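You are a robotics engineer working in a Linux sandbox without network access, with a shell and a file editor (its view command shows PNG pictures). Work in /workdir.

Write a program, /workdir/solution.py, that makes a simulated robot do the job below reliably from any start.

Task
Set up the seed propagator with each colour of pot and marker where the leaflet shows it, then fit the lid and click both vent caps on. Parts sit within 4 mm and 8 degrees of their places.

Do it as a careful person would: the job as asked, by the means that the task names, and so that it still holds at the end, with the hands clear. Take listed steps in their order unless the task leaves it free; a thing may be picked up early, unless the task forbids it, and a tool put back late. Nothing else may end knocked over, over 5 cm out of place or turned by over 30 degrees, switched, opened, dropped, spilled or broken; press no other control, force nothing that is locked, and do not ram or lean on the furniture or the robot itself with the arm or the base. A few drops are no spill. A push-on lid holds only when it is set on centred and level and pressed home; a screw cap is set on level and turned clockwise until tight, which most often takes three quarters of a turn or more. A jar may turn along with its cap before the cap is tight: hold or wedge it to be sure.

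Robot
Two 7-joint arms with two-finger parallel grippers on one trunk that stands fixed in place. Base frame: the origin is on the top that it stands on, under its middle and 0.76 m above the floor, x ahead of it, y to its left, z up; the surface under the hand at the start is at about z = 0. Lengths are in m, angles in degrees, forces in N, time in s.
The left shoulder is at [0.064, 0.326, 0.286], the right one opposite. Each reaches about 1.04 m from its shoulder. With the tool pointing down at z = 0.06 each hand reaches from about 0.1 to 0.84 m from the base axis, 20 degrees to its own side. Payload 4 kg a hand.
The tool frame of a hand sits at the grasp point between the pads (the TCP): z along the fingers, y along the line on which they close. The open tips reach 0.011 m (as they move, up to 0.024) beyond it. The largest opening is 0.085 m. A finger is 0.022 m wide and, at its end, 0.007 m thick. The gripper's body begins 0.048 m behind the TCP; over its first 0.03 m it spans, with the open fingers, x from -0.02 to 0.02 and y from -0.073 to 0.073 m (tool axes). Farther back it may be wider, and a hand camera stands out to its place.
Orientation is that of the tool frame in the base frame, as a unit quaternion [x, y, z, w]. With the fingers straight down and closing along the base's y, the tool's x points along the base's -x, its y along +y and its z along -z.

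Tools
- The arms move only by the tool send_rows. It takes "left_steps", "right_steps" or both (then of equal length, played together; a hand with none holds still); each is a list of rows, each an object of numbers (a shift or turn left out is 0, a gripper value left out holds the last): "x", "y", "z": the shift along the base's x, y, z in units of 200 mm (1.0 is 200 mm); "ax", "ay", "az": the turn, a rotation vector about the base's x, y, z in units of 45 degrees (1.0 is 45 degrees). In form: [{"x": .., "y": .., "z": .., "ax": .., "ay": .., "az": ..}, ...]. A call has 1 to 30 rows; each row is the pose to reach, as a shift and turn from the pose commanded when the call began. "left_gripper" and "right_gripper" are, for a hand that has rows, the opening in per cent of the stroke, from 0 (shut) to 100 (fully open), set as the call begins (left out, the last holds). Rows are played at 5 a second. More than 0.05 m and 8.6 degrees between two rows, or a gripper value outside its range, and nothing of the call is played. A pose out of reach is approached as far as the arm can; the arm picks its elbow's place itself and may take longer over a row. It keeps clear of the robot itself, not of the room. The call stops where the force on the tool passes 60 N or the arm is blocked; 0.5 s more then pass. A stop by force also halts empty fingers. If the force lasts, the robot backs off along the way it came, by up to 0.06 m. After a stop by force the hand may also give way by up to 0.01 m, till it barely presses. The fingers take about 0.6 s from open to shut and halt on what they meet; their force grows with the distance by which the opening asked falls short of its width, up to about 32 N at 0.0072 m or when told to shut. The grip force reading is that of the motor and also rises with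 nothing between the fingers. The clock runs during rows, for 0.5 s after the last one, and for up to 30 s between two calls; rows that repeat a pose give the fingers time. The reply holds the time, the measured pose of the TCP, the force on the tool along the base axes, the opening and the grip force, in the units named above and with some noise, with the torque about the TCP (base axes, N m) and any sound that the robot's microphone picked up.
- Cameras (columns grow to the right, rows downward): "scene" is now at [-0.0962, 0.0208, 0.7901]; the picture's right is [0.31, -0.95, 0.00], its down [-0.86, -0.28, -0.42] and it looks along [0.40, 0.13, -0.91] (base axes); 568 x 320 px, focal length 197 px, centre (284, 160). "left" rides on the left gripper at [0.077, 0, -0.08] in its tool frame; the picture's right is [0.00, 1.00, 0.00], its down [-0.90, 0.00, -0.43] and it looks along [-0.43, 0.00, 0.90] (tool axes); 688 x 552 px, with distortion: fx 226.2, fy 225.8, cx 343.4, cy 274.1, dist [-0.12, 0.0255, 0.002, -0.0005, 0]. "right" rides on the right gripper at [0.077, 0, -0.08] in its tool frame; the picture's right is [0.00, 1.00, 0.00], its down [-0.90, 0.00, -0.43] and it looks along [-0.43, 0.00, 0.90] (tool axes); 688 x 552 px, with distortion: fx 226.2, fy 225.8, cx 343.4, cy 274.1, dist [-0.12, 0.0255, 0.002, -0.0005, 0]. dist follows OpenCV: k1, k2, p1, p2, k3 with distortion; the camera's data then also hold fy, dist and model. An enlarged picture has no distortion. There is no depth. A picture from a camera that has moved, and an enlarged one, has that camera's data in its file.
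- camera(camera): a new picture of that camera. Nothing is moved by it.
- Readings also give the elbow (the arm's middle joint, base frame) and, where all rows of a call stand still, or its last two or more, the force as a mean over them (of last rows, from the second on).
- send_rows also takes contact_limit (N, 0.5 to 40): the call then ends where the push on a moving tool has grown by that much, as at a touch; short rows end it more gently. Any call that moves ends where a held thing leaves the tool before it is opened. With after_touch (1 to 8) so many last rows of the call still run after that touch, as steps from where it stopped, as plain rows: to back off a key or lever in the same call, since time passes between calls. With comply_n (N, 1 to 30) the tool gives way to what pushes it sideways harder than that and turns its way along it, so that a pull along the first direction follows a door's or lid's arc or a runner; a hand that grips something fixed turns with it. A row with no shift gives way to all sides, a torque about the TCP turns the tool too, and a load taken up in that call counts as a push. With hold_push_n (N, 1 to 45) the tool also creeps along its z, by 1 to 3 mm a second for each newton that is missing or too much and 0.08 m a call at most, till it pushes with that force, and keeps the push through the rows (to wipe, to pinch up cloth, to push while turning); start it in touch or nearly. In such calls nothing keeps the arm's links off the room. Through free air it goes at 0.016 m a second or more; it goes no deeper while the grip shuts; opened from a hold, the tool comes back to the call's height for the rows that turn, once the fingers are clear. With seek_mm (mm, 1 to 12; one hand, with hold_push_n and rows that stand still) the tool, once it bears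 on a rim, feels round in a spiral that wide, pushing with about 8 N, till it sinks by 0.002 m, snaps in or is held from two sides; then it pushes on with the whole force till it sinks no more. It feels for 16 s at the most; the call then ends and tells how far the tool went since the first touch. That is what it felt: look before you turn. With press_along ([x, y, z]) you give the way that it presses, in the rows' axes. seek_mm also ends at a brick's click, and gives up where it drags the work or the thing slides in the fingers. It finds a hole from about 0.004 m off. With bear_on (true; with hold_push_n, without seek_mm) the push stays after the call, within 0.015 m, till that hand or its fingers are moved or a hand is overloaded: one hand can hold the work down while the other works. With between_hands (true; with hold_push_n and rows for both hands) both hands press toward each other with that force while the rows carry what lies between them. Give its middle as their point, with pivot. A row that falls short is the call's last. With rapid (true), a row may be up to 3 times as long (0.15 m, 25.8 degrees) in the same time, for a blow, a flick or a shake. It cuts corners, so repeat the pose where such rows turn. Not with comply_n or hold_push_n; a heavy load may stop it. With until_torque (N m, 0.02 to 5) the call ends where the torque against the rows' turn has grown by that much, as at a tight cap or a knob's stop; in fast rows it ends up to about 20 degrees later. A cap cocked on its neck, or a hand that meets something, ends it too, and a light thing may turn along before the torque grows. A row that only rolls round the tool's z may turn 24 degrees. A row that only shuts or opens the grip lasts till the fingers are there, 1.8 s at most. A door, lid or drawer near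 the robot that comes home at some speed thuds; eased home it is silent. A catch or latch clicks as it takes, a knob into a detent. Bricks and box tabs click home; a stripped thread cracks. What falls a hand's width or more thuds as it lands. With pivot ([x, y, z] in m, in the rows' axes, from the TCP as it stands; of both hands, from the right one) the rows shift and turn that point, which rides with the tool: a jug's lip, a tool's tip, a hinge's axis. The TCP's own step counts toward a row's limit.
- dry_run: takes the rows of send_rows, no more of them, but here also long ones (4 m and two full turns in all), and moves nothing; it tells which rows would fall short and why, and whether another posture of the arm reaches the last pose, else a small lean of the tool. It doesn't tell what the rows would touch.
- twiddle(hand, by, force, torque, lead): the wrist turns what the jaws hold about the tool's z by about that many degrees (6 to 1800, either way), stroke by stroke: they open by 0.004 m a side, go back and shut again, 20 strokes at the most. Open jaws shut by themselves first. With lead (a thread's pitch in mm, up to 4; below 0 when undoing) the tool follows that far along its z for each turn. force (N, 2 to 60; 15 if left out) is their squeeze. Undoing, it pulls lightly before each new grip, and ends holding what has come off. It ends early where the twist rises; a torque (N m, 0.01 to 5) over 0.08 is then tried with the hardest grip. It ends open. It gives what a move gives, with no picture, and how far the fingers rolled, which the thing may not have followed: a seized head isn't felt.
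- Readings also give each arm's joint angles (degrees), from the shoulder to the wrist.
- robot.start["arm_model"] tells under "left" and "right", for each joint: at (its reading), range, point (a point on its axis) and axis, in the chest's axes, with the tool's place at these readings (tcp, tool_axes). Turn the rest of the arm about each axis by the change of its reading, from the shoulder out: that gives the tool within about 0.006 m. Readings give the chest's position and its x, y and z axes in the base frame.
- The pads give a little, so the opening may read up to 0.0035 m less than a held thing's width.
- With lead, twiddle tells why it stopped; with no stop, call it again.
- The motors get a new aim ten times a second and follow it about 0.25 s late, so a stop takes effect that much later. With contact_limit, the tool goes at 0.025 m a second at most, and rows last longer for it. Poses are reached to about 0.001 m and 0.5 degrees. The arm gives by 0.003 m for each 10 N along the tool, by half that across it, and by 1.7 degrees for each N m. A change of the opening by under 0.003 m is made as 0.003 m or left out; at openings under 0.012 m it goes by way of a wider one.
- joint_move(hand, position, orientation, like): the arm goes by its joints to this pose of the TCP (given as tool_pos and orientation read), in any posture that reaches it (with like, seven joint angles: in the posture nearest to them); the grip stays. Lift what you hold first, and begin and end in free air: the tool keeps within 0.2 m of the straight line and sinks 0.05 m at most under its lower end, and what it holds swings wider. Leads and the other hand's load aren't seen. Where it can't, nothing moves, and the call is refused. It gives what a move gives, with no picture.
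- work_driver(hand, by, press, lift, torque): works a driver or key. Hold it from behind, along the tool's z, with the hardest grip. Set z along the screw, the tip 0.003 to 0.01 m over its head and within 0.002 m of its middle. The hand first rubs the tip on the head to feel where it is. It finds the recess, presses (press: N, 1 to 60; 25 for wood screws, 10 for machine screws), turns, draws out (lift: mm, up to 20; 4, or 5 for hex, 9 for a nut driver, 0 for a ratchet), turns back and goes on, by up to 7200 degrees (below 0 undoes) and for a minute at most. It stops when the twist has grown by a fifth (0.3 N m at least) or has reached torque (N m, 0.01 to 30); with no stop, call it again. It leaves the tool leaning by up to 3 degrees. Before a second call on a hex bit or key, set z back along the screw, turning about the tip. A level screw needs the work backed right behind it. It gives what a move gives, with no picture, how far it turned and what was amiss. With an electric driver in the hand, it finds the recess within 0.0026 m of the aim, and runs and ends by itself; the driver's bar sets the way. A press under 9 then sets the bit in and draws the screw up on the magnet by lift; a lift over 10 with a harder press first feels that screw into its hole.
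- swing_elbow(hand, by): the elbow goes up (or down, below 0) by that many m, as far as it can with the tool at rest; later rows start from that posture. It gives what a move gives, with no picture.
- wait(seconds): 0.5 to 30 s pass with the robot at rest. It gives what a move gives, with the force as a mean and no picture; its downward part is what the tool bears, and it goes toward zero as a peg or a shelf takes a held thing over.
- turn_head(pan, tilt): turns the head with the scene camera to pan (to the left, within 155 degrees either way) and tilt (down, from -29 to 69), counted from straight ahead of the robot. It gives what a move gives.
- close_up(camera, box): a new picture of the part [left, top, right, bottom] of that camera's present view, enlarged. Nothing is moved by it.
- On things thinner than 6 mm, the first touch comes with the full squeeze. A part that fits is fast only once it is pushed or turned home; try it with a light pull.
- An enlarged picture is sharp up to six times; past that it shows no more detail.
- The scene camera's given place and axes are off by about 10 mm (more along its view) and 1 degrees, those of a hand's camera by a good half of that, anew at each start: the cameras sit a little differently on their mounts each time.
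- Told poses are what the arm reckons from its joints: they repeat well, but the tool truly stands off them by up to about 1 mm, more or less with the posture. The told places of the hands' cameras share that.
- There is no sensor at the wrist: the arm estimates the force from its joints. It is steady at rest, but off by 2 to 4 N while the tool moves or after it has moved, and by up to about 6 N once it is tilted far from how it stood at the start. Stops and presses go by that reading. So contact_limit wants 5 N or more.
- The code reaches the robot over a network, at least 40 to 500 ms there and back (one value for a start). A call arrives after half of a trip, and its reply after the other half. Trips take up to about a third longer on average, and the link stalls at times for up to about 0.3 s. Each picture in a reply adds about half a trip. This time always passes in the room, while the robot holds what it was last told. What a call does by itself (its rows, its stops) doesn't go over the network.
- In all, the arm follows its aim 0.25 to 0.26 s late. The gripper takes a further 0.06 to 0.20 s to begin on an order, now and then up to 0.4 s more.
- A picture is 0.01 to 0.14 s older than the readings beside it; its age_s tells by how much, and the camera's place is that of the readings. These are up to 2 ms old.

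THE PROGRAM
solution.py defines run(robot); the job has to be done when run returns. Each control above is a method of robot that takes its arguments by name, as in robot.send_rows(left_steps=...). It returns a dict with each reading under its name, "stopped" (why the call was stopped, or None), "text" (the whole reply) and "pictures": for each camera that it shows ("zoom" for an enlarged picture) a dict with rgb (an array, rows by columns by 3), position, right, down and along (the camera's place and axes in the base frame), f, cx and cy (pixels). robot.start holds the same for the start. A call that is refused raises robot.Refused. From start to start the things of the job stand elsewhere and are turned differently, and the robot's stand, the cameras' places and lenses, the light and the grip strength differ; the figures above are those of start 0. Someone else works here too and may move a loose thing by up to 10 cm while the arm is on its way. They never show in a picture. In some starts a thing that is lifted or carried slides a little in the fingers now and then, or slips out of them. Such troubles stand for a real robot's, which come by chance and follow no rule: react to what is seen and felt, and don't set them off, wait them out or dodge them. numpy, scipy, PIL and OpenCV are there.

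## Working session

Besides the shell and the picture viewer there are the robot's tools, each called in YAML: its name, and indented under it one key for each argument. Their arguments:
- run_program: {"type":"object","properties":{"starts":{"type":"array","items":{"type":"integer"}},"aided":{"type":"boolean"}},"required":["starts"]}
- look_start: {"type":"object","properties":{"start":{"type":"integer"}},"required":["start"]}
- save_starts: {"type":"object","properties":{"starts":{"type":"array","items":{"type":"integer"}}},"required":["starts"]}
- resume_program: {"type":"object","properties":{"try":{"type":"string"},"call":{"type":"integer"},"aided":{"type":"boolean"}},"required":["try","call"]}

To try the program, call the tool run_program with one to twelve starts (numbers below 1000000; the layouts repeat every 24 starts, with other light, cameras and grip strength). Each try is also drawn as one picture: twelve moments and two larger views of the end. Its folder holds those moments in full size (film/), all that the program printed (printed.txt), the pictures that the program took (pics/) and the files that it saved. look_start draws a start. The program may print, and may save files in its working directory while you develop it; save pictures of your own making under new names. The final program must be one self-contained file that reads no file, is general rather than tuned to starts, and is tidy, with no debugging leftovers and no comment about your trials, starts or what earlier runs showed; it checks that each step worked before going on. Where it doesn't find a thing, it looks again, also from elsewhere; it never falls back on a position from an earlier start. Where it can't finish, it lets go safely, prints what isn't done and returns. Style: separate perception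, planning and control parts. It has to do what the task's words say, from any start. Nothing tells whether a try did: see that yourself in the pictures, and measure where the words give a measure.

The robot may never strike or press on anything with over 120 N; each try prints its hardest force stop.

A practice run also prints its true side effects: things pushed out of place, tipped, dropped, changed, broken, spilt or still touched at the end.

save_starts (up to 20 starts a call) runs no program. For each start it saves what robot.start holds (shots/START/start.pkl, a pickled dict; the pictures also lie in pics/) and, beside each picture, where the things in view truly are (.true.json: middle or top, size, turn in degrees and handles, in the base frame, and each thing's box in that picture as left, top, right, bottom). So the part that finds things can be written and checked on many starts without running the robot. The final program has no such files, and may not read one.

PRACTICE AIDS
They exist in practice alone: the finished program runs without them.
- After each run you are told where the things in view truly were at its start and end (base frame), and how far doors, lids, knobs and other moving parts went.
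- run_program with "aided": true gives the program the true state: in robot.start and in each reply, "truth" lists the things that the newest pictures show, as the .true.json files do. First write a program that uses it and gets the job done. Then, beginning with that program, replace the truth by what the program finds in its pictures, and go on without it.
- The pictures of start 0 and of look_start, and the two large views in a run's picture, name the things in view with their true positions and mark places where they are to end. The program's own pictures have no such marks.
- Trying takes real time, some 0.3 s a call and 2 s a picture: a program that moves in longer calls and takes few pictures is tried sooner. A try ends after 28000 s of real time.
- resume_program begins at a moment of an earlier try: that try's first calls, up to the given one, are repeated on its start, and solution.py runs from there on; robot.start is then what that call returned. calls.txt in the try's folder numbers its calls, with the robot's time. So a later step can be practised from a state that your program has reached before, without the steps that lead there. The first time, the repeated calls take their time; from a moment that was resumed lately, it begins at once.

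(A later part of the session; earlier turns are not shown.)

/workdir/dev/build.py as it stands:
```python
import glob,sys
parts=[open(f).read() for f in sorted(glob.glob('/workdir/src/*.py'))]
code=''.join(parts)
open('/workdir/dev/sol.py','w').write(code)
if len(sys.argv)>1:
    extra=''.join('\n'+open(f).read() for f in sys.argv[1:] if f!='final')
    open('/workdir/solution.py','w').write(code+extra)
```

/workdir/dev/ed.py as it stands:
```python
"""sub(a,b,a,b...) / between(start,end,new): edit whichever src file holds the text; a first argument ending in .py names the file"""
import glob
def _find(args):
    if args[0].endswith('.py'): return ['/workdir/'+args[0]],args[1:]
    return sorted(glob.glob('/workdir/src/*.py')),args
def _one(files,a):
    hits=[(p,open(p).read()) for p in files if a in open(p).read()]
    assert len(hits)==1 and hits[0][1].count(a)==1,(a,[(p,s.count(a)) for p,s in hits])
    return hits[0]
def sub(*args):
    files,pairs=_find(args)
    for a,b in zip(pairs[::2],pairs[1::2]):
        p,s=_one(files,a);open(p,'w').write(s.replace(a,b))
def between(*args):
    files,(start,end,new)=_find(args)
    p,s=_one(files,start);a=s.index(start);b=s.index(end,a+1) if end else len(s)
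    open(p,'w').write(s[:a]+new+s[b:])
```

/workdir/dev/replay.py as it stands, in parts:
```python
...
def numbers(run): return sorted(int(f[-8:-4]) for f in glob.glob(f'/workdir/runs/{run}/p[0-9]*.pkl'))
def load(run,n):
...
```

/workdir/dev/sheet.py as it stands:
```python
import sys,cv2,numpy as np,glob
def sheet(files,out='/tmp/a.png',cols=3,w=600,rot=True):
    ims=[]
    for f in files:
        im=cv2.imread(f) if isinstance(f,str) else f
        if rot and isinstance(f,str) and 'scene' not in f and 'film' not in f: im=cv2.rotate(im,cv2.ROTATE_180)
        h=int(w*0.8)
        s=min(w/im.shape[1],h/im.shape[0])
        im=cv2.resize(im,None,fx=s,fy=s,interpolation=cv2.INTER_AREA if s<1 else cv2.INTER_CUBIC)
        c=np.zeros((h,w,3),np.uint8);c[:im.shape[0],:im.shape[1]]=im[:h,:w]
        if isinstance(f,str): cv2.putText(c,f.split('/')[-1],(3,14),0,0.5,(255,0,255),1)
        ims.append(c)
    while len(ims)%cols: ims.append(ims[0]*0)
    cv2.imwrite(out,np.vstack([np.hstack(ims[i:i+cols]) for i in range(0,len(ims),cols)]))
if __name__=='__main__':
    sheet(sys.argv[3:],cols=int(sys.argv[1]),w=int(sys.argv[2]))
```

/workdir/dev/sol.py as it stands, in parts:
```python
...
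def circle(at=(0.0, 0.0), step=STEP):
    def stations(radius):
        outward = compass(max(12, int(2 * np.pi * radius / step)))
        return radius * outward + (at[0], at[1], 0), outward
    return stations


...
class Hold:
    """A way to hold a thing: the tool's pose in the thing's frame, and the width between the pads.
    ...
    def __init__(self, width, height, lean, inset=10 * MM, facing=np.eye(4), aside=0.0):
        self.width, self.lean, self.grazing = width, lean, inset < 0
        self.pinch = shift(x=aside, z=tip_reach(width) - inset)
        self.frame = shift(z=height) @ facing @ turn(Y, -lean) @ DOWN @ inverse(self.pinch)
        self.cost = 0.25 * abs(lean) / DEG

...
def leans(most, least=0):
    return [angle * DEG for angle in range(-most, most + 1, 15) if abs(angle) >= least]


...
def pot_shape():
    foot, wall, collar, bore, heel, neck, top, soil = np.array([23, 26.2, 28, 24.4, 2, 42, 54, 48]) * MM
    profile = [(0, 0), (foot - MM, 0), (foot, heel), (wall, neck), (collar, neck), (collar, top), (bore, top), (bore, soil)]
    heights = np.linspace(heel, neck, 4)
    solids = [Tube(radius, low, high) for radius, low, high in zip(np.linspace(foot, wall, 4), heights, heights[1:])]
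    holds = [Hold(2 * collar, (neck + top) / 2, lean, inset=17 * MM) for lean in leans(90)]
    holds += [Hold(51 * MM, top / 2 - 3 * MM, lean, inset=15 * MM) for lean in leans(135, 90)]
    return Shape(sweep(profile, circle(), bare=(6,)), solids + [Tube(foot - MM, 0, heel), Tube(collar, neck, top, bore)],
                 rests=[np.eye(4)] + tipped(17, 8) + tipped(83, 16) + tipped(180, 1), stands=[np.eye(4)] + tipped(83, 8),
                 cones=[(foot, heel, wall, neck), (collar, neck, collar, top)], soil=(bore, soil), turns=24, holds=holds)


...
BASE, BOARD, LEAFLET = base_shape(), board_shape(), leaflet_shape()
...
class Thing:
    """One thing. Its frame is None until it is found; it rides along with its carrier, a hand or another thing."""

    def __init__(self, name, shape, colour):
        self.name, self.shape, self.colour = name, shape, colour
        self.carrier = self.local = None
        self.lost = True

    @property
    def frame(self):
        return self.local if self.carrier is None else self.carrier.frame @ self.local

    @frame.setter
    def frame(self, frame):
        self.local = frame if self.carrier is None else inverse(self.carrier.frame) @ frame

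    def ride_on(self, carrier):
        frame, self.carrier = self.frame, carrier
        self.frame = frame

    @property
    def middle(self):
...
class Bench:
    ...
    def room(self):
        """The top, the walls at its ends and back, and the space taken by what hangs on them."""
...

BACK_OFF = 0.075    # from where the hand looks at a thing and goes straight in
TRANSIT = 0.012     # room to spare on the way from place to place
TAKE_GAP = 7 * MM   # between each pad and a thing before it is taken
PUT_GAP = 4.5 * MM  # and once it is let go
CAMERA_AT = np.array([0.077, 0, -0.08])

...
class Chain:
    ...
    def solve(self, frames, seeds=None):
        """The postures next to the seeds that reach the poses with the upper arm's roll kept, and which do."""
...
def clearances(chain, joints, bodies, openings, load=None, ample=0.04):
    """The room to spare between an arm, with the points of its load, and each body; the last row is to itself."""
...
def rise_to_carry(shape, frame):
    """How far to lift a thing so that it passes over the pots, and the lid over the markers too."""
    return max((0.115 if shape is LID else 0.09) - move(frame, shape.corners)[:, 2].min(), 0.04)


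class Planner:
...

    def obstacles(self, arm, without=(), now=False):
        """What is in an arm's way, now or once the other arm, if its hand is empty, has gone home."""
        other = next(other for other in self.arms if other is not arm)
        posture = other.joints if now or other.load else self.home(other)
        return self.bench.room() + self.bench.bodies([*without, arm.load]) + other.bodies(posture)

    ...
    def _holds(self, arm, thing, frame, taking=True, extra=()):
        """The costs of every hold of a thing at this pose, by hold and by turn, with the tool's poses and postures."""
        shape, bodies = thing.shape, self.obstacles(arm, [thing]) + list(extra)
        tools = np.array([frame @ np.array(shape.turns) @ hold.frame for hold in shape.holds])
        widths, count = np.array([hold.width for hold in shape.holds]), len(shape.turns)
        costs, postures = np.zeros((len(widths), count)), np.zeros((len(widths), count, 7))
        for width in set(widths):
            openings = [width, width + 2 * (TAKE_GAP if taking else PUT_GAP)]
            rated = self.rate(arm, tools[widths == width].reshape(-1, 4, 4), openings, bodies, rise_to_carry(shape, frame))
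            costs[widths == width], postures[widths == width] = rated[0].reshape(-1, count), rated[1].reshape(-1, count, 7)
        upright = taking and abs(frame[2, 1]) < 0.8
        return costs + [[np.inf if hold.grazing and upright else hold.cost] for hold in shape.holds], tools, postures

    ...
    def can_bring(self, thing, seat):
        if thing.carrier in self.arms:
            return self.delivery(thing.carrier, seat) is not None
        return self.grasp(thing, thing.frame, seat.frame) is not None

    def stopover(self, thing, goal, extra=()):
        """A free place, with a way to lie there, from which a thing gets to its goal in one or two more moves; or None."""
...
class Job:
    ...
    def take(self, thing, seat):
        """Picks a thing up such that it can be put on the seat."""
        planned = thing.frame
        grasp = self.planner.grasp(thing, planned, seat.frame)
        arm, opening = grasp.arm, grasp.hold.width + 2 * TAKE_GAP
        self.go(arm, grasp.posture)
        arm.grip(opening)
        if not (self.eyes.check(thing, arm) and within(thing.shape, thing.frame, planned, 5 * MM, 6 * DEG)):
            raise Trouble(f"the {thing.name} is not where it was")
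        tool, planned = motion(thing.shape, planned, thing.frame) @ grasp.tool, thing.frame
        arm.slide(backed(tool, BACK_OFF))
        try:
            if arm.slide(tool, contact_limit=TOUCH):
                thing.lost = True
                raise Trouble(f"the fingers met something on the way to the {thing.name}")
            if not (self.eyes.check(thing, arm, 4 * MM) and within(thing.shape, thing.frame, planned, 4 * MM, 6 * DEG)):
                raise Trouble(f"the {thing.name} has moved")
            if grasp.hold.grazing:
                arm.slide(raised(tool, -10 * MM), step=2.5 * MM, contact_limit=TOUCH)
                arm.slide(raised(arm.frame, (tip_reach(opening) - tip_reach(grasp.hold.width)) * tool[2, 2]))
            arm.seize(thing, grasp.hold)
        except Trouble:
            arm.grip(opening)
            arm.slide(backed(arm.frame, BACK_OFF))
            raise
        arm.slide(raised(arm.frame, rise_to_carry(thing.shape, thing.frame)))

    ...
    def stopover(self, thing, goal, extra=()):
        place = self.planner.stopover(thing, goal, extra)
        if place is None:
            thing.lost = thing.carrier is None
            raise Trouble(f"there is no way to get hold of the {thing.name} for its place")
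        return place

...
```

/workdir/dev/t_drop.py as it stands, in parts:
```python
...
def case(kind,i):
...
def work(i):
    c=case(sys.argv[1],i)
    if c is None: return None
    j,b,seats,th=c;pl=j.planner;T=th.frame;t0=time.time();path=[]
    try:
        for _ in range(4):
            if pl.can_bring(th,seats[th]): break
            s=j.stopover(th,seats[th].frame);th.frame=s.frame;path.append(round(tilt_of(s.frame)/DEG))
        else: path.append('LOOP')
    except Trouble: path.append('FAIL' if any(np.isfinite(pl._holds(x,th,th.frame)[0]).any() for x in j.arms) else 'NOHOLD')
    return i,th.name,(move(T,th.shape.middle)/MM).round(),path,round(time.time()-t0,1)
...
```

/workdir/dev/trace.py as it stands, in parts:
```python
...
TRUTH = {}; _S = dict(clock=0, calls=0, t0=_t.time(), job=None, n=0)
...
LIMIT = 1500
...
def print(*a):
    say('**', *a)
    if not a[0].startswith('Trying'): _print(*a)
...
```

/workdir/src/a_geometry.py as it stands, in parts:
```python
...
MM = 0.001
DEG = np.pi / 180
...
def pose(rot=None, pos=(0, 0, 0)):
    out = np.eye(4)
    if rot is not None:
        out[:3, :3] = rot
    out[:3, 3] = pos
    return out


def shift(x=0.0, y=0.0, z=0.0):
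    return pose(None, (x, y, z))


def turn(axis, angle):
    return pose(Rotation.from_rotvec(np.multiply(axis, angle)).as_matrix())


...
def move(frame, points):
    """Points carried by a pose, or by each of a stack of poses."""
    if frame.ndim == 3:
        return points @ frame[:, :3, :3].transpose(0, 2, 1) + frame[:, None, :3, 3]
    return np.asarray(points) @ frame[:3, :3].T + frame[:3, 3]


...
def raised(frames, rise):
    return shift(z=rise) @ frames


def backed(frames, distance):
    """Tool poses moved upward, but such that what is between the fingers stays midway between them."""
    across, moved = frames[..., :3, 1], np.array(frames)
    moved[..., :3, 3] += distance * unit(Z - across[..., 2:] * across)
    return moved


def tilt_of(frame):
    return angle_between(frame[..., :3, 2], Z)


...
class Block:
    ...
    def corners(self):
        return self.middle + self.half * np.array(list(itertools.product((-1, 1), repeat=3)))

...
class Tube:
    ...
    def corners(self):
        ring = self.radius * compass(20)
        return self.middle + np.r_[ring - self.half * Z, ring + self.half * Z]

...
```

```bash
cd /workdir; cat > dev/why.py <<'E'
"""why.py kind i,i,..: why the holds of t_drop cases fail, with a top view"""
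import sys;sys.path.insert(0,'/workdir/dev')
from t_drop import *
from sheet import sheet
def why(j,th,frame,gap,extra=(),most=4):
    sh=th.shape;best=[]
    for arm in j.arms:
        bodies=j.planner.obstacles(arm,[th])+list(extra);names=[x.name for x in bodies]+['self']
        for h in sh.holds:
            T=frame@np.array(sh.turns)@h.frame;T=T[(T[:,2,2]<-.2)&(abs(T[:,2,1])<.55)]
            if not len(T): continue
            q,ok=arm.chain.solve(T)
            for k in np.flatnonzero(ok):
                worst=(1,'')
                for i,S in enumerate((T[k:k+1],backed(T[k:k+1],BACK_OFF),raised(T[k:k+1],rise_to_carry(sh,frame)))):
                    q2,ok2=arm.chain.solve(S,q[k:k+1]);room=clearances(arm.chain,q2,bodies,[h.width,h.width+2*gap])[:,0]
                    worst=min(worst,(-.5,f'ik{i}') if not ok2[0] else (-.4,f'jump{i}') if np.abs(q2-q[k]).max()>45*DEG else (room.min(),f"{i}:{names[room.argmin()]}"))
                best.append((round(worst[0]/MM),f"{arm.side[0]} w{h.width/MM:.0f} l{h.lean/DEG:.0f} {worst[1]}"))
    return sorted(best,reverse=True)[:most]
def top(j,th,s=1100,half=.2):
    im=np.full((int(2*half*s),)*2+(3,),255,np.uint8);c=th.middle
    COL=dict(red=(0,0,220),white=(170,170,170),blue=(220,80,0),yellow=(0,200,230),orange=(0,120,255),green=(80,160,0),board=(170,200,220))
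    px=lambda P:np.c_[(c[1]-P[:,1]+half)*s,(c[0]-P[:,0]+half)*s].astype(np.int32)
    for t in j.bench.boards+[t for t in j.bench.things if t not in j.bench.boards]:
        if t.frame is not None:
            for so in t.shape.hull: (cv2.fillConvexPoly if t.shape.reach<.1 or t.shape is BOARD else lambda a,b,c:cv2.polylines(a,[b],True,c))(im,cv2.convexHull(px(move(t.frame,so.corners()))),COL[t.colour])
    for p in [(0,0,0)]+[a.chain.shoulder for a in j.arms]: cv2.circle(im,tuple(px(np.array([p]))[0].tolist()),int(.047*s),(0,0,0),-1)
    return im
if __name__=='__main__':
    ims=[]
    for i in sys.argv[2].split(','):
        j,b,seats,th=case(sys.argv[1],int(i));print(i,th.middle/MM,why(j,th,*((seats[th].frame,PUT_GAP) if len(sys.argv)>3 else (th.frame,TAKE_GAP))));ims.append(top(j,th))
    sheet(ims,'/tmp/a.png',5,330)
E
python3 dev/why.py pot 4,9,11,21,24,25,26,29,31,37,40,41,43
```

```text
4 [202.7 127.   26. ] [(-2, 'r w56 l90 0:base'), (-2, 'r w56 l75 0:base'), (-2, 'r w56 l-90 0:base'), (-2, 'r w56 l-75 0:base')]
9 [447.1  37.3  26. ] [(-38, 'r w51 l120 2:back of the bench'), (-38, 'r w51 l105 2:back of the bench'), (-38, 'l w51 l105 0:back of the bench'), (-38, 'l w51 l-105 0:back of the bench')]
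11 [352.2 368.9  36. ] [(-1, 'l w51 l90 0:blue marker'), (-1, 'l w51 l105 0:blue marker'), (-1, 'l w51 l-90 0:blue marker'), (-1, 'l w51 l-105 0:blue marker')]
21 [462.1 114.7  26. ] [(-18, 'r w56 l15 0:back of the bench'), (-18, 'r w56 l-45 1:back of the bench'), (-18, 'r w56 l-45 1:back of the bench'), (-19, 'r w56 l30 0:back of the bench')]
24 [429.  331.2  26. ] [(-9, 'l w56 l-75 0:back of the bench'), (-9, 'l w56 l-45 0:top'), (-10, 'r w56 l-45 0:red pot'), (-11, 'r w56 l45 2:left hand')]
25 [176.4  45.   26. ] [(-1, 'r w51 l105 0:top'), (-1, 'r w51 l-105 0:top'), (-1, 'l w51 l105 0:top'), (-1, 'l w51 l-105 0:top')]
26 [353.2 432.2  26. ] [(-2, 'l w51 l90 0:red marker'), (-3, 'l w56 l45 0:yellow marker'), (-3, 'l w56 l-45 0:yellow marker'), (-4, 'r w56 l45 0:yellow marker')]
29 [356.6 341.6  26. ] [(-2, 'l w56 l60 0:yellow marker'), (-2, 'l w56 l-60 0:yellow marker'), (-4, 'l w56 l75 0:yellow marker'), (-4, 'l w56 l-75 0:yellow marker')]
31 [176.5 128.7  26. ] [(-1, 'r w56 l90 0:base'), (-1, 'r w56 l75 0:base'), (-1, 'r w56 l60 0:top'), (-1, 'r w56 l45 0:top')]
37 [364.6 404.6  26. ] [(-2, 'l w51 l90 1:blue marker'), (-2, 'l w51 l-90 1:blue marker'), (-3, 'l w56 l90 0:blue marker'), (-3, 'l w56 l-90 0:blue marker')]
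40 [123.6 406.7  26. ] [(-6, 'l w56 l90 0:top'), (-6, 'l w56 l75 0:top'), (-6, 'l w56 l-90 0:top'), (-6, 'l w56 l-75 0:top')]
41 [211.  168.9  26. ] [(-4, 'r w51 l90 0:vent cap 2'), (-4, 'r w51 l-90 0:vent cap 2'), (-5, 'r w56 l75 0:vent cap 2'), (-5, 'r w56 l-75 0:vent cap 2')]
43 [101.3  57.7  26. ] [(-1, 'r w56 l45 0:top'), (-1, 'l w56 l45 0:top'), (-2, 'r w56 l90 0:mast'), (-2, 'r w56 l60 0:mast')]
```

View /tmp/a.png

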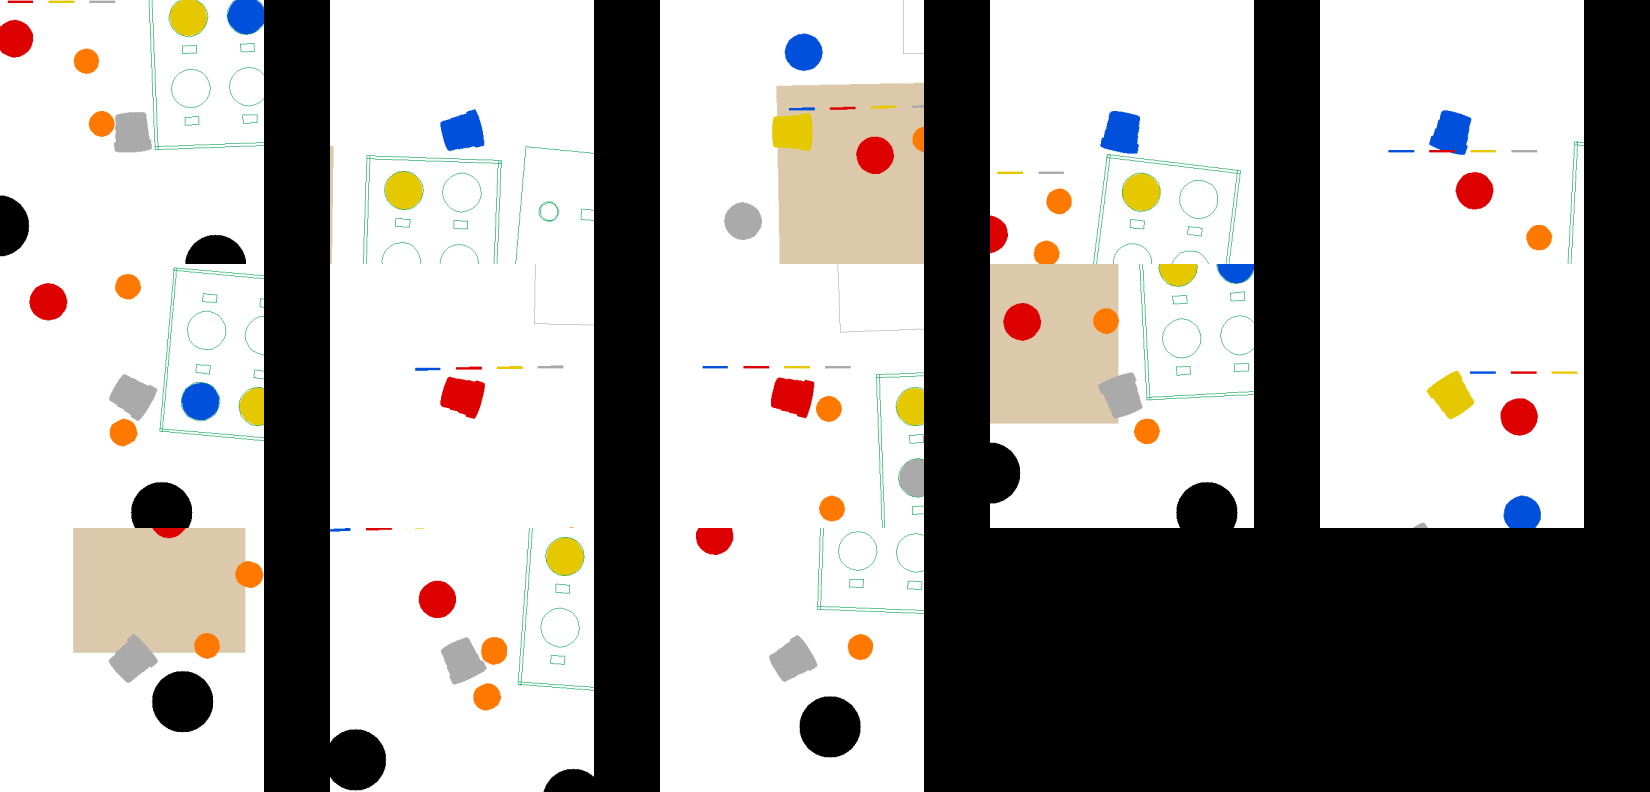

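```bash
cd /workdir; cat > /tmp/e.py <<'E'
import sys;sys.path.insert(0,'/workdir/dev')
from ed import *
sub("""    holds += [Hold(51 * MM, top / 2 - 3 * MM, lean, inset=15 * MM) for lean in leans(135, 90)]
""","""    holds += [Hold(2 * collar, (neck + top) / 2, lean, inset=7 * MM) for lean in leans(90, 75)]
    holds += [Hold(51 * MM, 24 * MM, lean, inset=8 * MM) for lean in leans(135, 90)]
""","self.cost = 0.25 * abs(lean) / DEG","self.cost = 0.25 * abs(lean) / DEG + 10 * (inset < 10 * MM)",
"""    def obstacles(self, arm""","""    @property
    def gap(self):
        \"\"\"The gap between each pad and a thing before it is taken. It narrows with the doubt, to fit tight places.\"\"\"
        return max(7 - 2 * self.doubt, 3) * MM

    def obstacles(self, arm""",
"2 * (TAKE_GAP if taking else PUT_GAP)","2 * (self.gap if taking else PUT_GAP)",
"grasp.hold.width + 2 * TAKE_GAP","grasp.hold.width + 2 * self.planner.gap",
"""TAKE_GAP = 7 * MM   # between each pad and a thing before it is taken
PUT_GAP = 4.5 * MM  # and once it is let go
""","""PUT_GAP = 4.5 * MM  # between each pad and a thing that has been let go
""","from where the hand looks at a thing and goes straight in","the height from which the hand looks at a thing and goes straight down")
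sub('dev/why.py',"(th.frame,TAKE_GAP)","(th.frame,3*MM)")
sub('dev/t_drop.py',"pl=j.planner;T=th.frame;","pl=j.planner;pl.doubt=2;T=th.frame;",
"    dr={","    else: b.leaflet.frame=shift(.5,.1,0)@turn(Z,-90*DEG)@turn(X,-27*DEG)\n    dr={")
E
python3 /tmp/e.py; python3 dev/build.py; time python3 dev/t_drop.py pot 48; python3 dev/why.py marker 3,9;  python3 dev/why.py marker 1,12,19 put
cat > /tmp/p3.py <<'E'
import sys;sys.path.insert(0,'/workdir/dev')
from why import *
for run,name in (('012_start61','white pot'),('012_start48','blue pot'),('011_start25','blue pot')):
    j,a,p=load(run,numbers(run)[-1]);b=j.bench;b.unsafe_below=.075;seats=b.seats(C,C);th=j.by[name];pl=j.planner
    for x in j.arms: x.load=None
    if th.frame is None: continue
    print(run,th.middle/MM,tilt_of(th.frame)/DEG,th.frame[:3,2],why(j,th,th.frame,3*MM),pl.can_bring(th,seats[th]),pl.stopover(th,seats[th].frame) is not None)
E
python3 /tmp/p3.py
```

```text
[(11, 'N'), (24, 'N'), (26, 'N'), (29, 'N'), (37, 'N'), (40, 'N')]
Counter({'[0]': 23, '[83]': 9, '[]': 9, "['NOHOLD']": 6, '[83, 0]': 1}) time 2.752083333333333 7.1
3 [352.7 336.5   1.5] [(2, 'l w38 l75 0:blue marker'), (2, 'l w38 l-75 0:blue marker'), (-1, 'l w38 l90 0:blue marker'), (-1, 'l w38 l-90 0:blue marker')]
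9 [491.8 425.1   1.5] [(3, 'l w38 l-135 0:top'), (3, 'l w12 l105 0:top'), (-6, 'l w12 l105 2:drawers'), (-11, 'l w12 l90 0:drawers')]
1 [329.   80.8   1.5] [(20, 'l w38 l-30 0:white pot'), (17, 'r w38 l15 0:white pot'), (17, 'r w38 l-15 0:white pot'), (17, 'l w38 l30 0:yellow marker')]
12 [416.7 242.    1.5] [(19, 'r w38 l30 1:drawers'), (19, 'r w38 l-30 1:drawers'), (19, 'l w38 l30 1:drawers'), (19, 'l w38 l-30 1:drawers')]
19 [344.6 196.3   1.5] [(19, 'l w38 l30 0:blue pot'), (19, 'l w38 l-30 0:blue pot'), (17, 'r w38 l15 0:blue pot'), (17, 'r w38 l-15 0:blue pot')]
012_start61 [138.4 450.6  27.1] 83.47036311118215 [-0.2  1.   0.1] [(3, 'l w56 l90 0:top'), (3, 'l w56 l-90 0:top'), (1, 'l w51 l90 0:top'), (1, 'l w51 l-90 0:top')] False True
012_start48 [514.1 287.4  24.5] 82.95427563402438 [1.  0.  0.1] [(1, 'l w51 l120 0:leaflet'), (1, 'l w51 l-120 0:leaflet'), (-4, 'r w51 l120 0:leaflet'), (-4, 'r w51 l-135 0:leaflet')] False False
011_start25 [220.  267.6 136.9] 0.20628602491922682 [ 0. -0.  1.] [(40, 'l w56 l60 0:mast'), (40, 'l w56 l45 0:mast'), (40, 'l w56 l45 0:mast'), (40, 'l w56 l45 0:mast')] True True
real	1m10.060s
user	2m17.328s
sys	0m1.194s
```

```bash
cd /workdir; python3 dev/build.py dev/trace.py
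cat > dev/logs.sh <<'E'
#!/bin/bash
# logs.sh runprefix [maxlines]: troubles of each start
for d in /workdir/runs/$1*; do echo "== $(basename $d) $(tail -1 $d/log.txt | cut -c1-22)"; grep "\*\*\|TRUTH\|STOP\|FAILED\|False\|DROP" $d/log.txt | sed 's/ [0-9]*r\]/]/; s/; the commanded pose.*//; s/Trying again: //' | cut -c1-${3:-150} | head -${2:-10}; done
E
chmod +x dev/logs.sh
```

```text
(no output)
```

run_program:
  starts: [73,75,76,77,78,80,84,85]
  aided: true

```text
start 73: the program ran to its end; ended at 1373 s after 656 calls; force stops 0; side effects: none; picture: runs/013_start73/film.png
truly, at the start (base frame, m): propagator base middle [0.238, -0.109, 0.017], turned 85.0 degrees; yellow seed pot middle [0.344, 0.277, 0.037], turned -172.0 degrees; lettuce plant marker middle [0.391, 0.141, 0.05], turned -90.0 degrees; blue seed pot middle [0.186, 0.332, 0.027], turned -156.0 degrees; kale plant marker middle [0.39, 0.265, 0.05], turned -90.0 degrees; white seed pot middle [0.142, 0.141, 0.037], turned 34.0 degrees; leek plant marker middle [0.392, 0.079, 0.05], turned -90.0 degrees; red seed pot middle [0.319, 0.172, 0.037], turned -123.0 degrees; pea plant marker middle [0.391, 0.203, 0.05], turned -90.0 degrees; propagator lid middle [0.26, -0.351, 0.074], turned 88.0 degrees; vent cap middle [0.342, 0.051, 0.018], turned 174.0 degrees; vent cap middle [0.121, 0.058, 0.016], turned 117.0 degrees; sorrel drawer middle [0.603, -0.145, 0.376], slid to 0.0 (shut 0.0, open 0.1); marigold drawer middle [0.603, 0.141, 0.376], slid to 0.0 (shut 0.0, open 0.1); cosmos drawer middle [0.603, 0.284, 0.376], slid to 0.0 (shut 0.0, open 0.1); fennel drawer middle [0.603, -0.002, 0.376], slid to 0.0 (shut 0.0, open 0.1)
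truly, at the end (base frame, m): propagator base middle [0.238, -0.109, 0.017], turned 85.0 degrees; yellow seed pot middle [0.16, -0.146, 0.043], turned -177.0 degrees; lettuce plant marker middle [0.209, -0.15, 0.056], turned 85.0 degrees; blue seed pot middle [0.169, -0.058, 0.043], turned 141.0 degrees; kale plant marker middle [0.217, -0.063, 0.056], turned -96.0 degrees; white seed pot middle [0.268, -0.156, 0.043], turned 29.0 degrees; leek plant marker middle [0.317, -0.161, 0.056], turned -95.0 degrees; red seed pot middle [0.276, -0.068, 0.043], turned -99.0 degrees; pea plant marker middle [0.324, -0.073, 0.056], turned -95.0 degrees; propagator lid middle [0.238, -0.108, 0.08], turned 85.0 degrees; vent cap middle [0.163, -0.101, 0.126], turned -147.0 degrees; vent cap middle [0.313, -0.115, 0.126], turned 160.0 degrees; cosmos drawer middle [0.603, 0.284, 0.376], slid to 0.0 (shut 0.0, open 0.1); lid board middle [0.284, -0.382, 0.005], turned -90.0 degrees; sorrel drawer middle [0.603, -0.145, 0.376], slid to 0.0 (shut 0.0, open 0.1); marigold drawer middle [0.603, 0.141, 0.376], slid to 0.0 (shut 0.0, open 0.1)
truly, parts that move: sorrel drawer slides from 0 (shut) to 100 (open) mm: 0 at the start, 0 to 0 on the way, 0 at the end; marigold drawer slides from 0 (shut) to 100 (open) mm: 0 at the start, 0 to 0 on the way, 0 at the end; cosmos drawer slides from 0 (shut) to 100 (open) mm: 0 at the start, 0 to 0 on the way, 0 at the end; fennel drawer slides from 0 (shut) to 100 (open) mm: 0 at the start, 0 to 0 on the way, 0 at the end
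Putting off the yellow marker.
Putting off the yellow marker.
Done: pots, markers, lid and both vent caps are fitted.

start 75: the program ran to its end; ended at 740 s after 454 calls; force stops 0; side effects: none; picture: runs/013_start75/film.png
truly, at the start (base frame, m): propagator base middle [0.293, 0.001, 0.017], turned -93.0 degrees; yellow seed pot middle [0.301, 0.438, 0.027], turned 174.0 degrees; lettuce plant marker middle [0.4, 0.234, 0.05], turned -90.0 degrees; blue seed pot middle [0.159, 0.427, 0.027], turned 153.0 degrees; kale plant marker middle [0.4, 0.358, 0.05], turned -90.0 degrees; white seed pot middle [0.415, 0.445, 0.027], turned -133.0 degrees; leek plant marker middle [0.4, 0.172, 0.05], turned -90.0 degrees; red seed pot middle [0.312, 0.238, 0.037], turned 82.0 degrees; pea plant marker middle [0.4, 0.296, 0.05], turned -90.0 degrees; propagator lid middle [0.257, -0.279, 0.074], turned 176.0 degrees; vent cap middle [0.121, 0.055, 0.008], turned 7.0 degrees; vent cap middle [0.189, 0.186, 0.018], turned -157.0 degrees; marigold drawer middle [0.603, 0.241, 0.376], slid to 0.0 (shut 0.0, open 0.1); cosmos drawer middle [0.603, 0.385, 0.376], slid to 0.0 (shut 0.0, open 0.1); sorrel drawer middle [0.603, -0.045, 0.376], slid to 0.0 (shut 0.0, open 0.1); fennel drawer middle [0.603, 0.099, 0.376], slid to 0.0 (shut 0.0, open 0.1)
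truly, at the end (base frame, m): propagator base middle [0.293, 0.001, 0.017], turned -93.0 degrees; yellow seed pot middle [0.37, 0.041, 0.043], turned -174.0 degrees; lettuce plant marker middle [0.321, 0.044, 0.056], turned -93.0 degrees; blue seed pot middle [0.365, -0.047, 0.043], turned 105.0 degrees; kale plant marker middle [0.315, -0.044, 0.056], turned -93.0 degrees; white seed pot middle [0.262, 0.046, 0.043], turned -151.0 degrees; leek plant marker middle [0.212, 0.05, 0.056], turned -93.0 degrees; red seed pot middle [0.257, -0.041, 0.043], turned 4.0 degrees; pea plant marker middle [0.208, -0.038, 0.056], turned -94.0 degrees; propagator lid middle [0.294, 0.001, 0.08], turned -93.0 degrees; vent cap middle [0.219, 0.005, 0.126], turned 114.0 degrees; vent cap middle [0.369, -0.003, 0.126], turned -176.0 degrees; marigold drawer middle [0.603, 0.241, 0.376], slid to 0.0 (shut 0.0, open 0.1); lid board middle [0.3, -0.263, 0.005], turned -90.0 degrees; seed pot board middle [0.285, 0.265, 0.012], turned -90.0 degrees; fennel drawer middle [0.603, 0.099, 0.376], slid to 0.0 (shut 0.0, open 0.1)
truly, parts that move: marigold drawer slides from 0 (shut) to 100 (open) mm: 0 at the start, 0 to 0 on the way, 0 at the end; cosmos drawer slides from 0 (shut) to 100 (open) mm: 0 at the start, 0 to 0 on the way, 0 at the end; sorrel drawer slides from 0 (shut) to 100 (open) mm: 0 at the start, 0 to 0 on the way, 0 at the end; fennel drawer slides from 0 (shut) to 100 (open) mm: 0 at the start, 0 to 0 on the way, 0 at the end
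Done: pots, markers, lid and both vent caps are fitted.

start 76: the program ran to its end; ended at 801 s after 449 calls; force stops 0; side effects: none; picture: runs/013_start76/film.png
truly, at the start (base frame, m): propagator base middle [0.304, -0.005, 0.017], turned -88.0 degrees; yellow seed pot middle [0.246, 0.441, 0.027], turned -106.0 degrees; lettuce plant marker middle [0.4, 0.234, 0.05], turned -90.0 degrees; blue seed pot middle [0.487, 0.346, 0.027], turned 149.0 degrees; kale plant marker middle [0.4, 0.358, 0.05], turned -90.0 degrees; white seed pot middle [0.164, 0.338, 0.037], turned -69.0 degrees; leek plant marker middle [0.4, 0.172, 0.05], turned -90.0 degrees; red seed pot middle [0.344, 0.305, 0.037], turned 121.0 degrees; pea plant marker middle [0.4, 0.296, 0.05], turned -90.0 degrees; propagator lid middle [0.231, -0.251, 0.074], turned -177.0 degrees; vent cap middle [0.31, 0.196, 0.018], turned -54.0 degrees; vent cap middle [0.215, 0.173, 0.018], turned -90.0 degrees; sorrel drawer middle [0.603, -0.045, 0.376], slid to 0.0 (shut 0.0, open 0.1); leaflet middle [0.556, -0.026, 0.133], turned -92.0 degrees; cosmos drawer middle [0.603, 0.384, 0.376], slid to 0.0 (shut 0.0, open 0.1); seed pot board middle [0.285, 0.265, 0.012], turned -90.0 degrees
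truly, at the end (base frame, m): propagator base middle [0.305, -0.005, 0.017], turned -88.0 degrees; yellow seed pot middle [0.377, 0.041, 0.043], turned 122.0 degrees; lettuce plant marker middle [0.316, 0.461, 0.002], turned 91.0 degrees; blue seed pot middle [0.381, -0.047, 0.043], turned 76.0 degrees; kale plant marker middle [0.329, -0.048, 0.056], turned -88.0 degrees; white seed pot middle [0.269, 0.037, 0.043], turned -46.0 degrees; leek plant marker middle [0.22, 0.036, 0.056], turned -88.0 degrees; red seed pot middle [0.273, -0.051, 0.043], turned 74.0 degrees; pea plant marker middle [0.224, -0.052, 0.056], turned -88.0 degrees; propagator lid middle [0.231, -0.251, 0.074], turned -177.0 degrees; vent cap middle [0.31, 0.196, 0.018], turned -54.0 degrees; vent cap middle [0.215, 0.173, 0.018], turned -90.0 degrees; marigold drawer middle [0.603, 0.241, 0.376], slid to 0.0 (shut 0.0, open 0.1); lid board middle [0.285, -0.285, 0.005], turned -90.0 degrees; seed pot board middle [0.285, 0.265, 0.012], turned -90.0 degrees; fennel drawer middle [0.603, 0.098, 0.376], slid to 0.0 (shut 0.0, open 0.1)
truly, parts that move: sorrel drawer slides from 0 (shut) to 100 (open) mm: 0 at the start, 0 to 0 on the way, 0 at the end; cosmos drawer slides from 0 (shut) to 100 (open) mm: 0 at the start, 0 to 0 on the way, 0 at the end; marigold drawer slides from 0 (shut) to 100 (open) mm: 0 at the start, 0 to 0 on the way, 0 at the end; fennel drawer slides from 0 (shut) to 100 (open) mm: 0 at the start, 0 to 0 on the way, 0 at the end
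Putting off the yellow marker.
Putting off the yellow marker.
Putting off the yellow marker.
Stopped: not all parts could be fitted.
Not done: yellow marker, lid, vent cap 1, vent cap 2.

start 77: the program ran to its end; ended at 1049 s after 570 calls; force stops 0; side effects: none; picture: runs/013_start77/film.png
truly, at the start (base frame, m): propagator base middle [0.268, 0.108, 0.017], turned -88.0 degrees; yellow seed pot middle [0.296, 0.552, 0.025], turned 17.0 degrees; lettuce plant marker middle [0.4, 0.334, 0.05], turned -90.0 degrees; blue seed pot middle [0.455, 0.365, 0.032], turned 89.0 degrees; kale plant marker middle [0.4, 0.458, 0.05], turned -90.0 degrees; white seed pot middle [0.164, 0.487, 0.037], turned -163.0 degrees; leek plant marker middle [0.4, 0.272, 0.05], turned -90.0 degrees; red seed pot middle [0.334, 0.366, 0.037], turned -83.0 degrees; pea plant marker middle [0.4, 0.396, 0.05], turned -90.0 degrees; propagator lid middle [0.266, -0.169, 0.074], turned -88.0 degrees; vent cap middle [0.337, 0.286, 0.018], turned -162.0 degrees; vent cap middle [0.186, 0.281, 0.018], turned -74.0 degrees; cosmos drawer middle [0.603, 0.484, 0.376], slid to 0.0 (shut 0.0, open 0.1); marigold drawer middle [0.603, 0.341, 0.376], slid to 0.0 (shut 0.0, open 0.1); sorrel drawer middle [0.603, 0.055, 0.376], slid to 0.0 (shut 0.0, open 0.1); fennel drawer middle [0.603, 0.198, 0.376], slid to 0.0 (shut 0.0, open 0.1)
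truly, at the end (base frame, m): propagator base middle [0.269, 0.108, 0.017], turned -88.0 degrees; yellow seed pot middle [0.341, 0.155, 0.043], turned -59.0 degrees; lettuce plant marker middle [0.292, 0.153, 0.056], turned 92.0 degrees; blue seed pot middle [0.344, 0.067, 0.043], turned -13.0 degrees; kale plant marker middle [0.297, 0.065, 0.056], turned 92.0 degrees; white seed pot middle [0.233, 0.151, 0.043], turned 138.0 degrees; leek plant marker middle [0.184, 0.15, 0.056], turned 92.0 degrees; red seed pot middle [0.237, 0.063, 0.043], turned 162.0 degrees; pea plant marker middle [0.189, 0.061, 0.056], turned -88.0 degrees; propagator lid middle [0.269, 0.109, 0.08], turned -88.0 degrees; vent cap middle [0.194, 0.107, 0.126], turned -177.0 degrees; vent cap middle [0.344, 0.112, 0.126], turned -87.0 degrees; fennel drawer middle [0.603, 0.198, 0.376], slid to 0.0 (shut 0.0, open 0.1); yellow t-shirt middle [0.312, -0.465, 0.035], its own corners (two of the hem, then the upper outer ends) [[0.296, -0.511, 0.006], [0.3, -0.446, 0.005], [0.297, -0.379, 0.005], [0.351, -0.526, 0.005]], the middle of its top edge [0.314, -0.417, 0.036], 20% lying open; seed pot board middle [0.285, 0.365, 0.012], turned -90.0 degrees; ironing tub middle [0.3, -0.465, 0.035], turned -90.0 degrees
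truly, parts that move: cosmos drawer slides from 0 (shut) to 100 (open) mm: 0 at the start, 0 to 0 on the way, 0 at the end; marigold drawer slides from 0 (shut) to 100 (open) mm: 0 at the start, 0 to 0 on the way, 0 at the end; sorrel drawer slides from 0 (shut) to 100 (open) mm: 0 at the start, 0 to 0 on the way, 0 at the end; fennel drawer slides from 0 (shut) to 100 (open) mm: 0 at the start, 0 to 0 on the way, 0 at the end
Putting off the yellow marker.
Done: pots, markers, lid and both vent caps are fitted.

start 78: the program ran to its end; ended at 643 s after 416 calls; force stops 0; side effects: none; picture: runs/013_start78/film.png
truly, at the start (base frame, m): propagator base middle [0.32, -0.111, 0.017], turned -88.0 degrees; yellow seed pot middle [0.274, 0.35, 0.027], turned -121.0 degrees; lettuce plant marker middle [0.4, 0.134, 0.05], turned -90.0 degrees; blue seed pot middle [0.171, 0.334, 0.027], turned -119.0 degrees; kale plant marker middle [0.4, 0.258, 0.05], turned -90.0 degrees; white seed pot middle [0.17, 0.12, 0.037], turned 5.0 degrees; leek plant marker middle [0.4, 0.072, 0.05], turned -90.0 degrees; red seed pot middle [0.293, 0.118, 0.037], turned 26.0 degrees; pea plant marker middle [0.4, 0.196, 0.05], turned -90.0 degrees; propagator lid middle [0.295, -0.38, 0.074], turned -88.0 degrees; vent cap middle [0.127, -0.055, 0.008], turned -63.0 degrees; vent cap middle [0.196, 0.039, 0.018], turned 75.0 degrees; sorrel drawer middle [0.603, -0.144, 0.376], slid to 0.0 (shut 0.0, open 0.1); leaflet middle [0.564, -0.12, 0.133], turned -91.0 degrees; fennel drawer middle [0.603, -0.001, 0.376], slid to 0.0 (shut 0.0, open 0.1); cosmos drawer middle [0.603, 0.285, 0.376], slid to 0.0 (shut 0.0, open 0.1)
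truly, at the end (base frame, m): propagator base middle [0.32, -0.111, 0.017], turned -88.0 degrees; yellow seed pot middle [0.393, -0.065, 0.043], turned 166.0 degrees; lettuce plant marker middle [0.341, -0.067, 0.056], turned -88.0 degrees; blue seed pot middle [0.396, -0.153, 0.043], turned 78.0 degrees; kale plant marker middle [0.349, -0.154, 0.056], turned -88.0 degrees; white seed pot middle [0.285, -0.069, 0.043], turned -38.0 degrees; leek plant marker middle [0.235, -0.071, 0.056], turned -88.0 degrees; red seed pot middle [0.288, -0.156, 0.043], turned 43.0 degrees; pea plant marker middle [0.241, -0.159, 0.056], turned -88.0 degrees; propagator lid middle [0.321, -0.112, 0.08], turned -88.0 degrees; vent cap middle [0.396, -0.109, 0.126], turned -62.0 degrees; vent cap middle [0.246, -0.114, 0.126], turned 47.0 degrees; lid board middle [0.295, -0.38, 0.005], turned -88.0 degrees; sorrel drawer middle [0.603, -0.144, 0.376], slid to 0.0 (shut 0.0, open 0.1); seed pot board middle [0.285, 0.165, 0.012], turned -90.0 degrees; leaflet middle [0.564, -0.12, 0.133], turned -91.0 degrees
truly, parts that move: sorrel drawer slides from 0 (shut) to 100 (open) mm: 0 at the start, 0 to 0 on the way, 0 at the end; fennel drawer slides from 0 (shut) to 100 (open) mm: 0 at the start, 0 to 0 on the way, 0 at the end; cosmos drawer slides from 0 (shut) to 100 (open) mm: 0 at the start, 0 to 0 on the way, 0 at the end; marigold drawer slides from 0 (shut) to 100 (open) mm: 0 at the start, 0 to 0 on the way, 0 at the end
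Done: pots, markers, lid and both vent caps are fitted.

start 80: the program ran to its end; ended at 1123 s after 646 calls; force stops 0; side effects: none; picture: runs/013_start80/film.png
truly, at the start (base frame, m): propagator base middle [0.318, -0.064, 0.017], turned -84.0 degrees; yellow seed pot middle [0.319, 0.411, 0.026], turned 163.0 degrees; lettuce plant marker middle [0.4, 0.198, 0.05], turned -85.0 degrees; blue seed pot middle [0.113, 0.203, 0.032], turned 113.0 degrees; kale plant marker middle [0.39, 0.322, 0.05], turned -85.0 degrees; white seed pot middle [0.158, 0.365, 0.027], turned -31.0 degrees; leek plant marker middle [0.405, 0.137, 0.05], turned -85.0 degrees; red seed pot middle [0.314, 0.213, 0.037], turned -85.0 degrees; pea plant marker middle [0.395, 0.26, 0.05], turned -85.0 degrees; propagator lid middle [0.257, -0.299, 0.074], turned 89.0 degrees; vent cap middle [0.187, 0.096, 0.018], turned 13.0 degrees; vent cap middle [0.242, 0.135, 0.018], turned 24.0 degrees; seed pot board middle [0.283, 0.22, 0.012], turned -85.0 degrees; leaflet middle [0.565, -0.06, 0.133], turned -90.0 degrees; lid board middle [0.301, -0.325, 0.005], turned -90.0 degrees
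truly, at the end (base frame, m): propagator base middle [0.319, -0.064, 0.017], turned -84.0 degrees; yellow seed pot middle [0.388, -0.012, 0.043], turned -67.0 degrees; lettuce plant marker middle [0.338, -0.018, 0.056], turned 96.0 degrees; blue seed pot middle [0.397, -0.099, 0.043], turned -109.0 degrees; kale plant marker middle [0.348, -0.104, 0.056], turned -85.0 degrees; white seed pot middle [0.281, -0.024, 0.043], turned 31.0 degrees; leek plant marker middle [0.231, -0.029, 0.056], turned -84.0 degrees; red seed pot middle [0.289, -0.111, 0.043], turned -154.0 degrees; pea plant marker middle [0.243, -0.115, 0.056], turned -84.0 degrees; propagator lid middle [0.319, -0.063, 0.08], turned 96.0 degrees; vent cap middle [0.393, -0.055, 0.126], turned -41.0 degrees; vent cap middle [0.244, -0.071, 0.126], turned 29.0 degrees; lid board middle [0.301, -0.325, 0.005], turned -90.0 degrees; seed pot board middle [0.283, 0.22, 0.012], turned -85.0 degrees; yellow t-shirt middle [0.312, -0.615, 0.035], its own corners (two of the hem, then the upper outer ends) [[0.296, -0.661, 0.006], [0.3, -0.596, 0.005], [0.297, -0.529, 0.005], [0.352, -0.675, 0.005]], the middle of its top edge [0.315, -0.567, 0.036], 20% lying open; leaflet middle [0.565, -0.06, 0.133], turned -90.0 degrees
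truly, parts that move: marigold drawer slides from 0 (shut) to 100 (open) mm: 0 at the start, 0 to 0 on the way, 0 at the end; sorrel drawer slides from 0 (shut) to 100 (open) mm: 0 at the start, 0 to 0 on the way, 0 at the end; cosmos drawer slides from 0 (shut) to 100 (open) mm: 0 at the start, 0 to 0 on the way, 0 at the end; fennel drawer slides from 0 (shut) to 100 (open) mm: 0 at the start, 0 to 0 on the way, 0 at the end
Putting off the yellow marker.
Done: pots, markers, lid and both vent caps are fitted.

start 84: the program ran to its end; ended at 882 s after 552 calls; force stops 0; side effects: none; picture: runs/013_start84/film.png
truly, at the start (base frame, m): propagator base middle [0.254, -0.095, 0.017], turned -89.0 degrees; yellow seed pot middle [0.255, 0.279, 0.037], turned -118.0 degrees; lettuce plant marker middle [0.411, 0.127, 0.05], turned -91.0 degrees; blue seed pot middle [0.15, 0.239, 0.037], turned -113.0 degrees; kale plant marker middle [0.413, 0.251, 0.05], turned -91.0 degrees; white seed pot middle [0.125, 0.108, 0.032], turned -113.0 degrees; leek plant marker middle [0.409, 0.065, 0.05], turned -91.0 degrees; red seed pot middle [0.326, 0.15, 0.037], turned -91.0 degrees; pea plant marker middle [0.412, 0.189, 0.05], turned -91.0 degrees; propagator lid middle [0.261, -0.411, 0.074], turned -86.0 degrees; vent cap middle [0.279, 0.072, 0.018], turned 7.0 degrees; vent cap middle [0.229, -0.249, 0.015], turned 107.0 degrees; sorrel drawer middle [0.603, -0.145, 0.376], slid to 0.0 (shut 0.0, open 0.1); leaflet middle [0.565, -0.11, 0.133], turned -90.0 degrees; seed pot board middle [0.296, 0.16, 0.012], turned -91.0 degrees; lid board middle [0.283, -0.385, 0.005], turned -86.0 degrees
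truly, at the end (base frame, m): propagator base middle [0.254, -0.095, 0.017], turned -89.0 degrees; yellow seed pot middle [0.327, -0.05, 0.043], turned -161.0 degrees; lettuce plant marker middle [0.278, -0.051, 0.056], turned 92.0 degrees; blue seed pot middle [0.329, -0.137, 0.043], turned 174.0 degrees; kale plant marker middle [0.28, -0.139, 0.056], turned -89.0 degrees; white seed pot middle [0.219, -0.052, 0.043], turned -139.0 degrees; leek plant marker middle [0.17, -0.053, 0.056], turned -89.0 degrees; red seed pot middle [0.221, -0.14, 0.043], turned -165.0 degrees; pea plant marker middle [0.172, -0.142, 0.056], turned -88.0 degrees; propagator lid middle [0.255, -0.096, 0.08], turned -89.0 degrees; vent cap middle [0.18, -0.098, 0.126], turned 22.0 degrees; vent cap middle [0.33, -0.095, 0.126], turned 120.0 degrees; lid board middle [0.283, -0.385, 0.005], turned -86.0 degrees; seed pot board middle [0.296, 0.16, 0.012], turned -91.0 degrees; leaflet middle [0.565, -0.11, 0.133], turned -90.0 degrees; yellow t-shirt middle [0.312, -0.665, 0.035], its own corners (two of the hem, then the upper outer ends) [[0.296, -0.711, 0.006], [0.3, -0.646, 0.005], [0.297, -0.579, 0.005], [0.351, -0.726, 0.005]], the middle of its top edge [0.314, -0.617, 0.036], 20% lying open
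truly, parts that move: sorrel drawer slides from 0 (shut) to 100 (open) mm: 0 at the start, 0 to 0 on the way, 0 at the end; cosmos drawer slides from 0 (shut) to 100 (open) mm: 0 at the start, 0 to 0 on the way, 0 at the end; marigold drawer slides from 0 (shut) to 100 (open) mm: 0 at the start, 0 to 0 on the way, 0 at the end; fennel drawer slides from 0 (shut) to 100 (open) mm: 0 at the start, 0 to 0 on the way, 0 at the end
Putting off the yellow marker.
Putting off the yellow marker.
Done: pots, markers, lid and both vent caps are fitted.

start 85: the program ran to its end; ended at 265 s after 115 calls; force stops 0; side effects: none; picture: runs/013_start85/film.png
truly, at the start (base frame, m): propagator base middle [0.295, -0.01, 0.017], turned -90.0 degrees; yellow seed pot middle [0.336, 0.391, 0.037], turned 156.0 degrees; lettuce plant marker middle [0.4, 0.234, 0.05], turned -90.0 degrees; blue seed pot middle [0.185, 0.298, 0.037], turned -139.0 degrees; kale plant marker middle [0.4, 0.358, 0.05], turned -90.0 degrees; white seed pot middle [0.138, 0.451, 0.025], turned -146.0 degrees; leek plant marker middle [0.4, 0.172, 0.05], turned -90.0 degrees; red seed pot middle [0.333, 0.303, 0.037], turned -68.0 degrees; pea plant marker middle [0.4, 0.296, 0.05], turned -90.0 degrees; propagator lid middle [0.259, -0.271, 0.074], turned -11.0 degrees; vent cap middle [0.196, 0.129, 0.016], turned -101.0 degrees; vent cap middle [0.128, 0.192, 0.016], turned 74.0 degrees; marigold drawer middle [0.603, 0.241, 0.376], slid to 0.0 (shut 0.0, open 0.1); fennel drawer middle [0.603, 0.098, 0.376], slid to 0.0 (shut 0.0, open 0.1); sorrel drawer middle [0.603, -0.045, 0.376], slid to 0.0 (shut 0.0, open 0.1); cosmos drawer middle [0.603, 0.384, 0.376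], slid to 0.0 (shut 0.0, open 0.1)
truly, at the end (base frame, m): propagator base middle [0.295, -0.01, 0.017], turned -90.0 degrees; yellow seed pot middle [0.336, 0.391, 0.037], turned 156.0 degrees; lettuce plant marker middle [0.4, 0.234, 0.05], turned -90.0 degrees; blue seed pot middle [0.185, 0.298, 0.037], turned -139.0 degrees; kale plant marker middle [0.4, 0.358, 0.05], turned -90.0 degrees; white seed pot middle [0.138, 0.451, 0.025], turned -146.0 degrees; leek plant marker middle [0.4, 0.172, 0.05], turned -90.0 degrees; red seed pot middle [0.333, 0.303, 0.037], turned -68.0 degrees; pea plant marker middle [0.4, 0.296, 0.05], turned -90.0 degrees; propagator lid middle [0.259, -0.271, 0.074], turned -11.0 degrees; vent cap middle [0.196, 0.129, 0.016], turned -101.0 degrees; vent cap middle [0.128, 0.192, 0.016], turned 74.0 degrees; cosmos drawer middle [0.603, 0.384, 0.376], slid to 0.0 (shut 0.0, open 0.1); marigold drawer middle [0.603, 0.241, 0.376], slid to 0.0 (shut 0.0, open 0.1); lid board middle [0.299, -0.29, 0.005], turned -89.0 degrees; seed pot board middle [0.285, 0.265, 0.012], turned -90.0 degrees
truly, parts that move: marigold drawer slides from 0 (shut) to 100 (open) mm: 0 at the start, 0 to 0 on the way, 0 at the end; fennel drawer slides from 0 (shut) to 100 (open) mm: 0 at the start, 0 to 0 on the way, 0 at the end; sorrel drawer slides from 0 (shut) to 100 (open) mm: 0 at the start, 0 to 0 on the way, 0 at the end; cosmos drawer slides from 0 (shut) to 100 (open) mm: 0 at the start, 0 to 0 on the way, 0 at the end
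Stopped: a step failed again and again.
Not done: red pot, white pot, blue pot, yellow pot, red marker, white marker, blue marker, yellow marker, lid, vent cap 1, vent cap 2.
```

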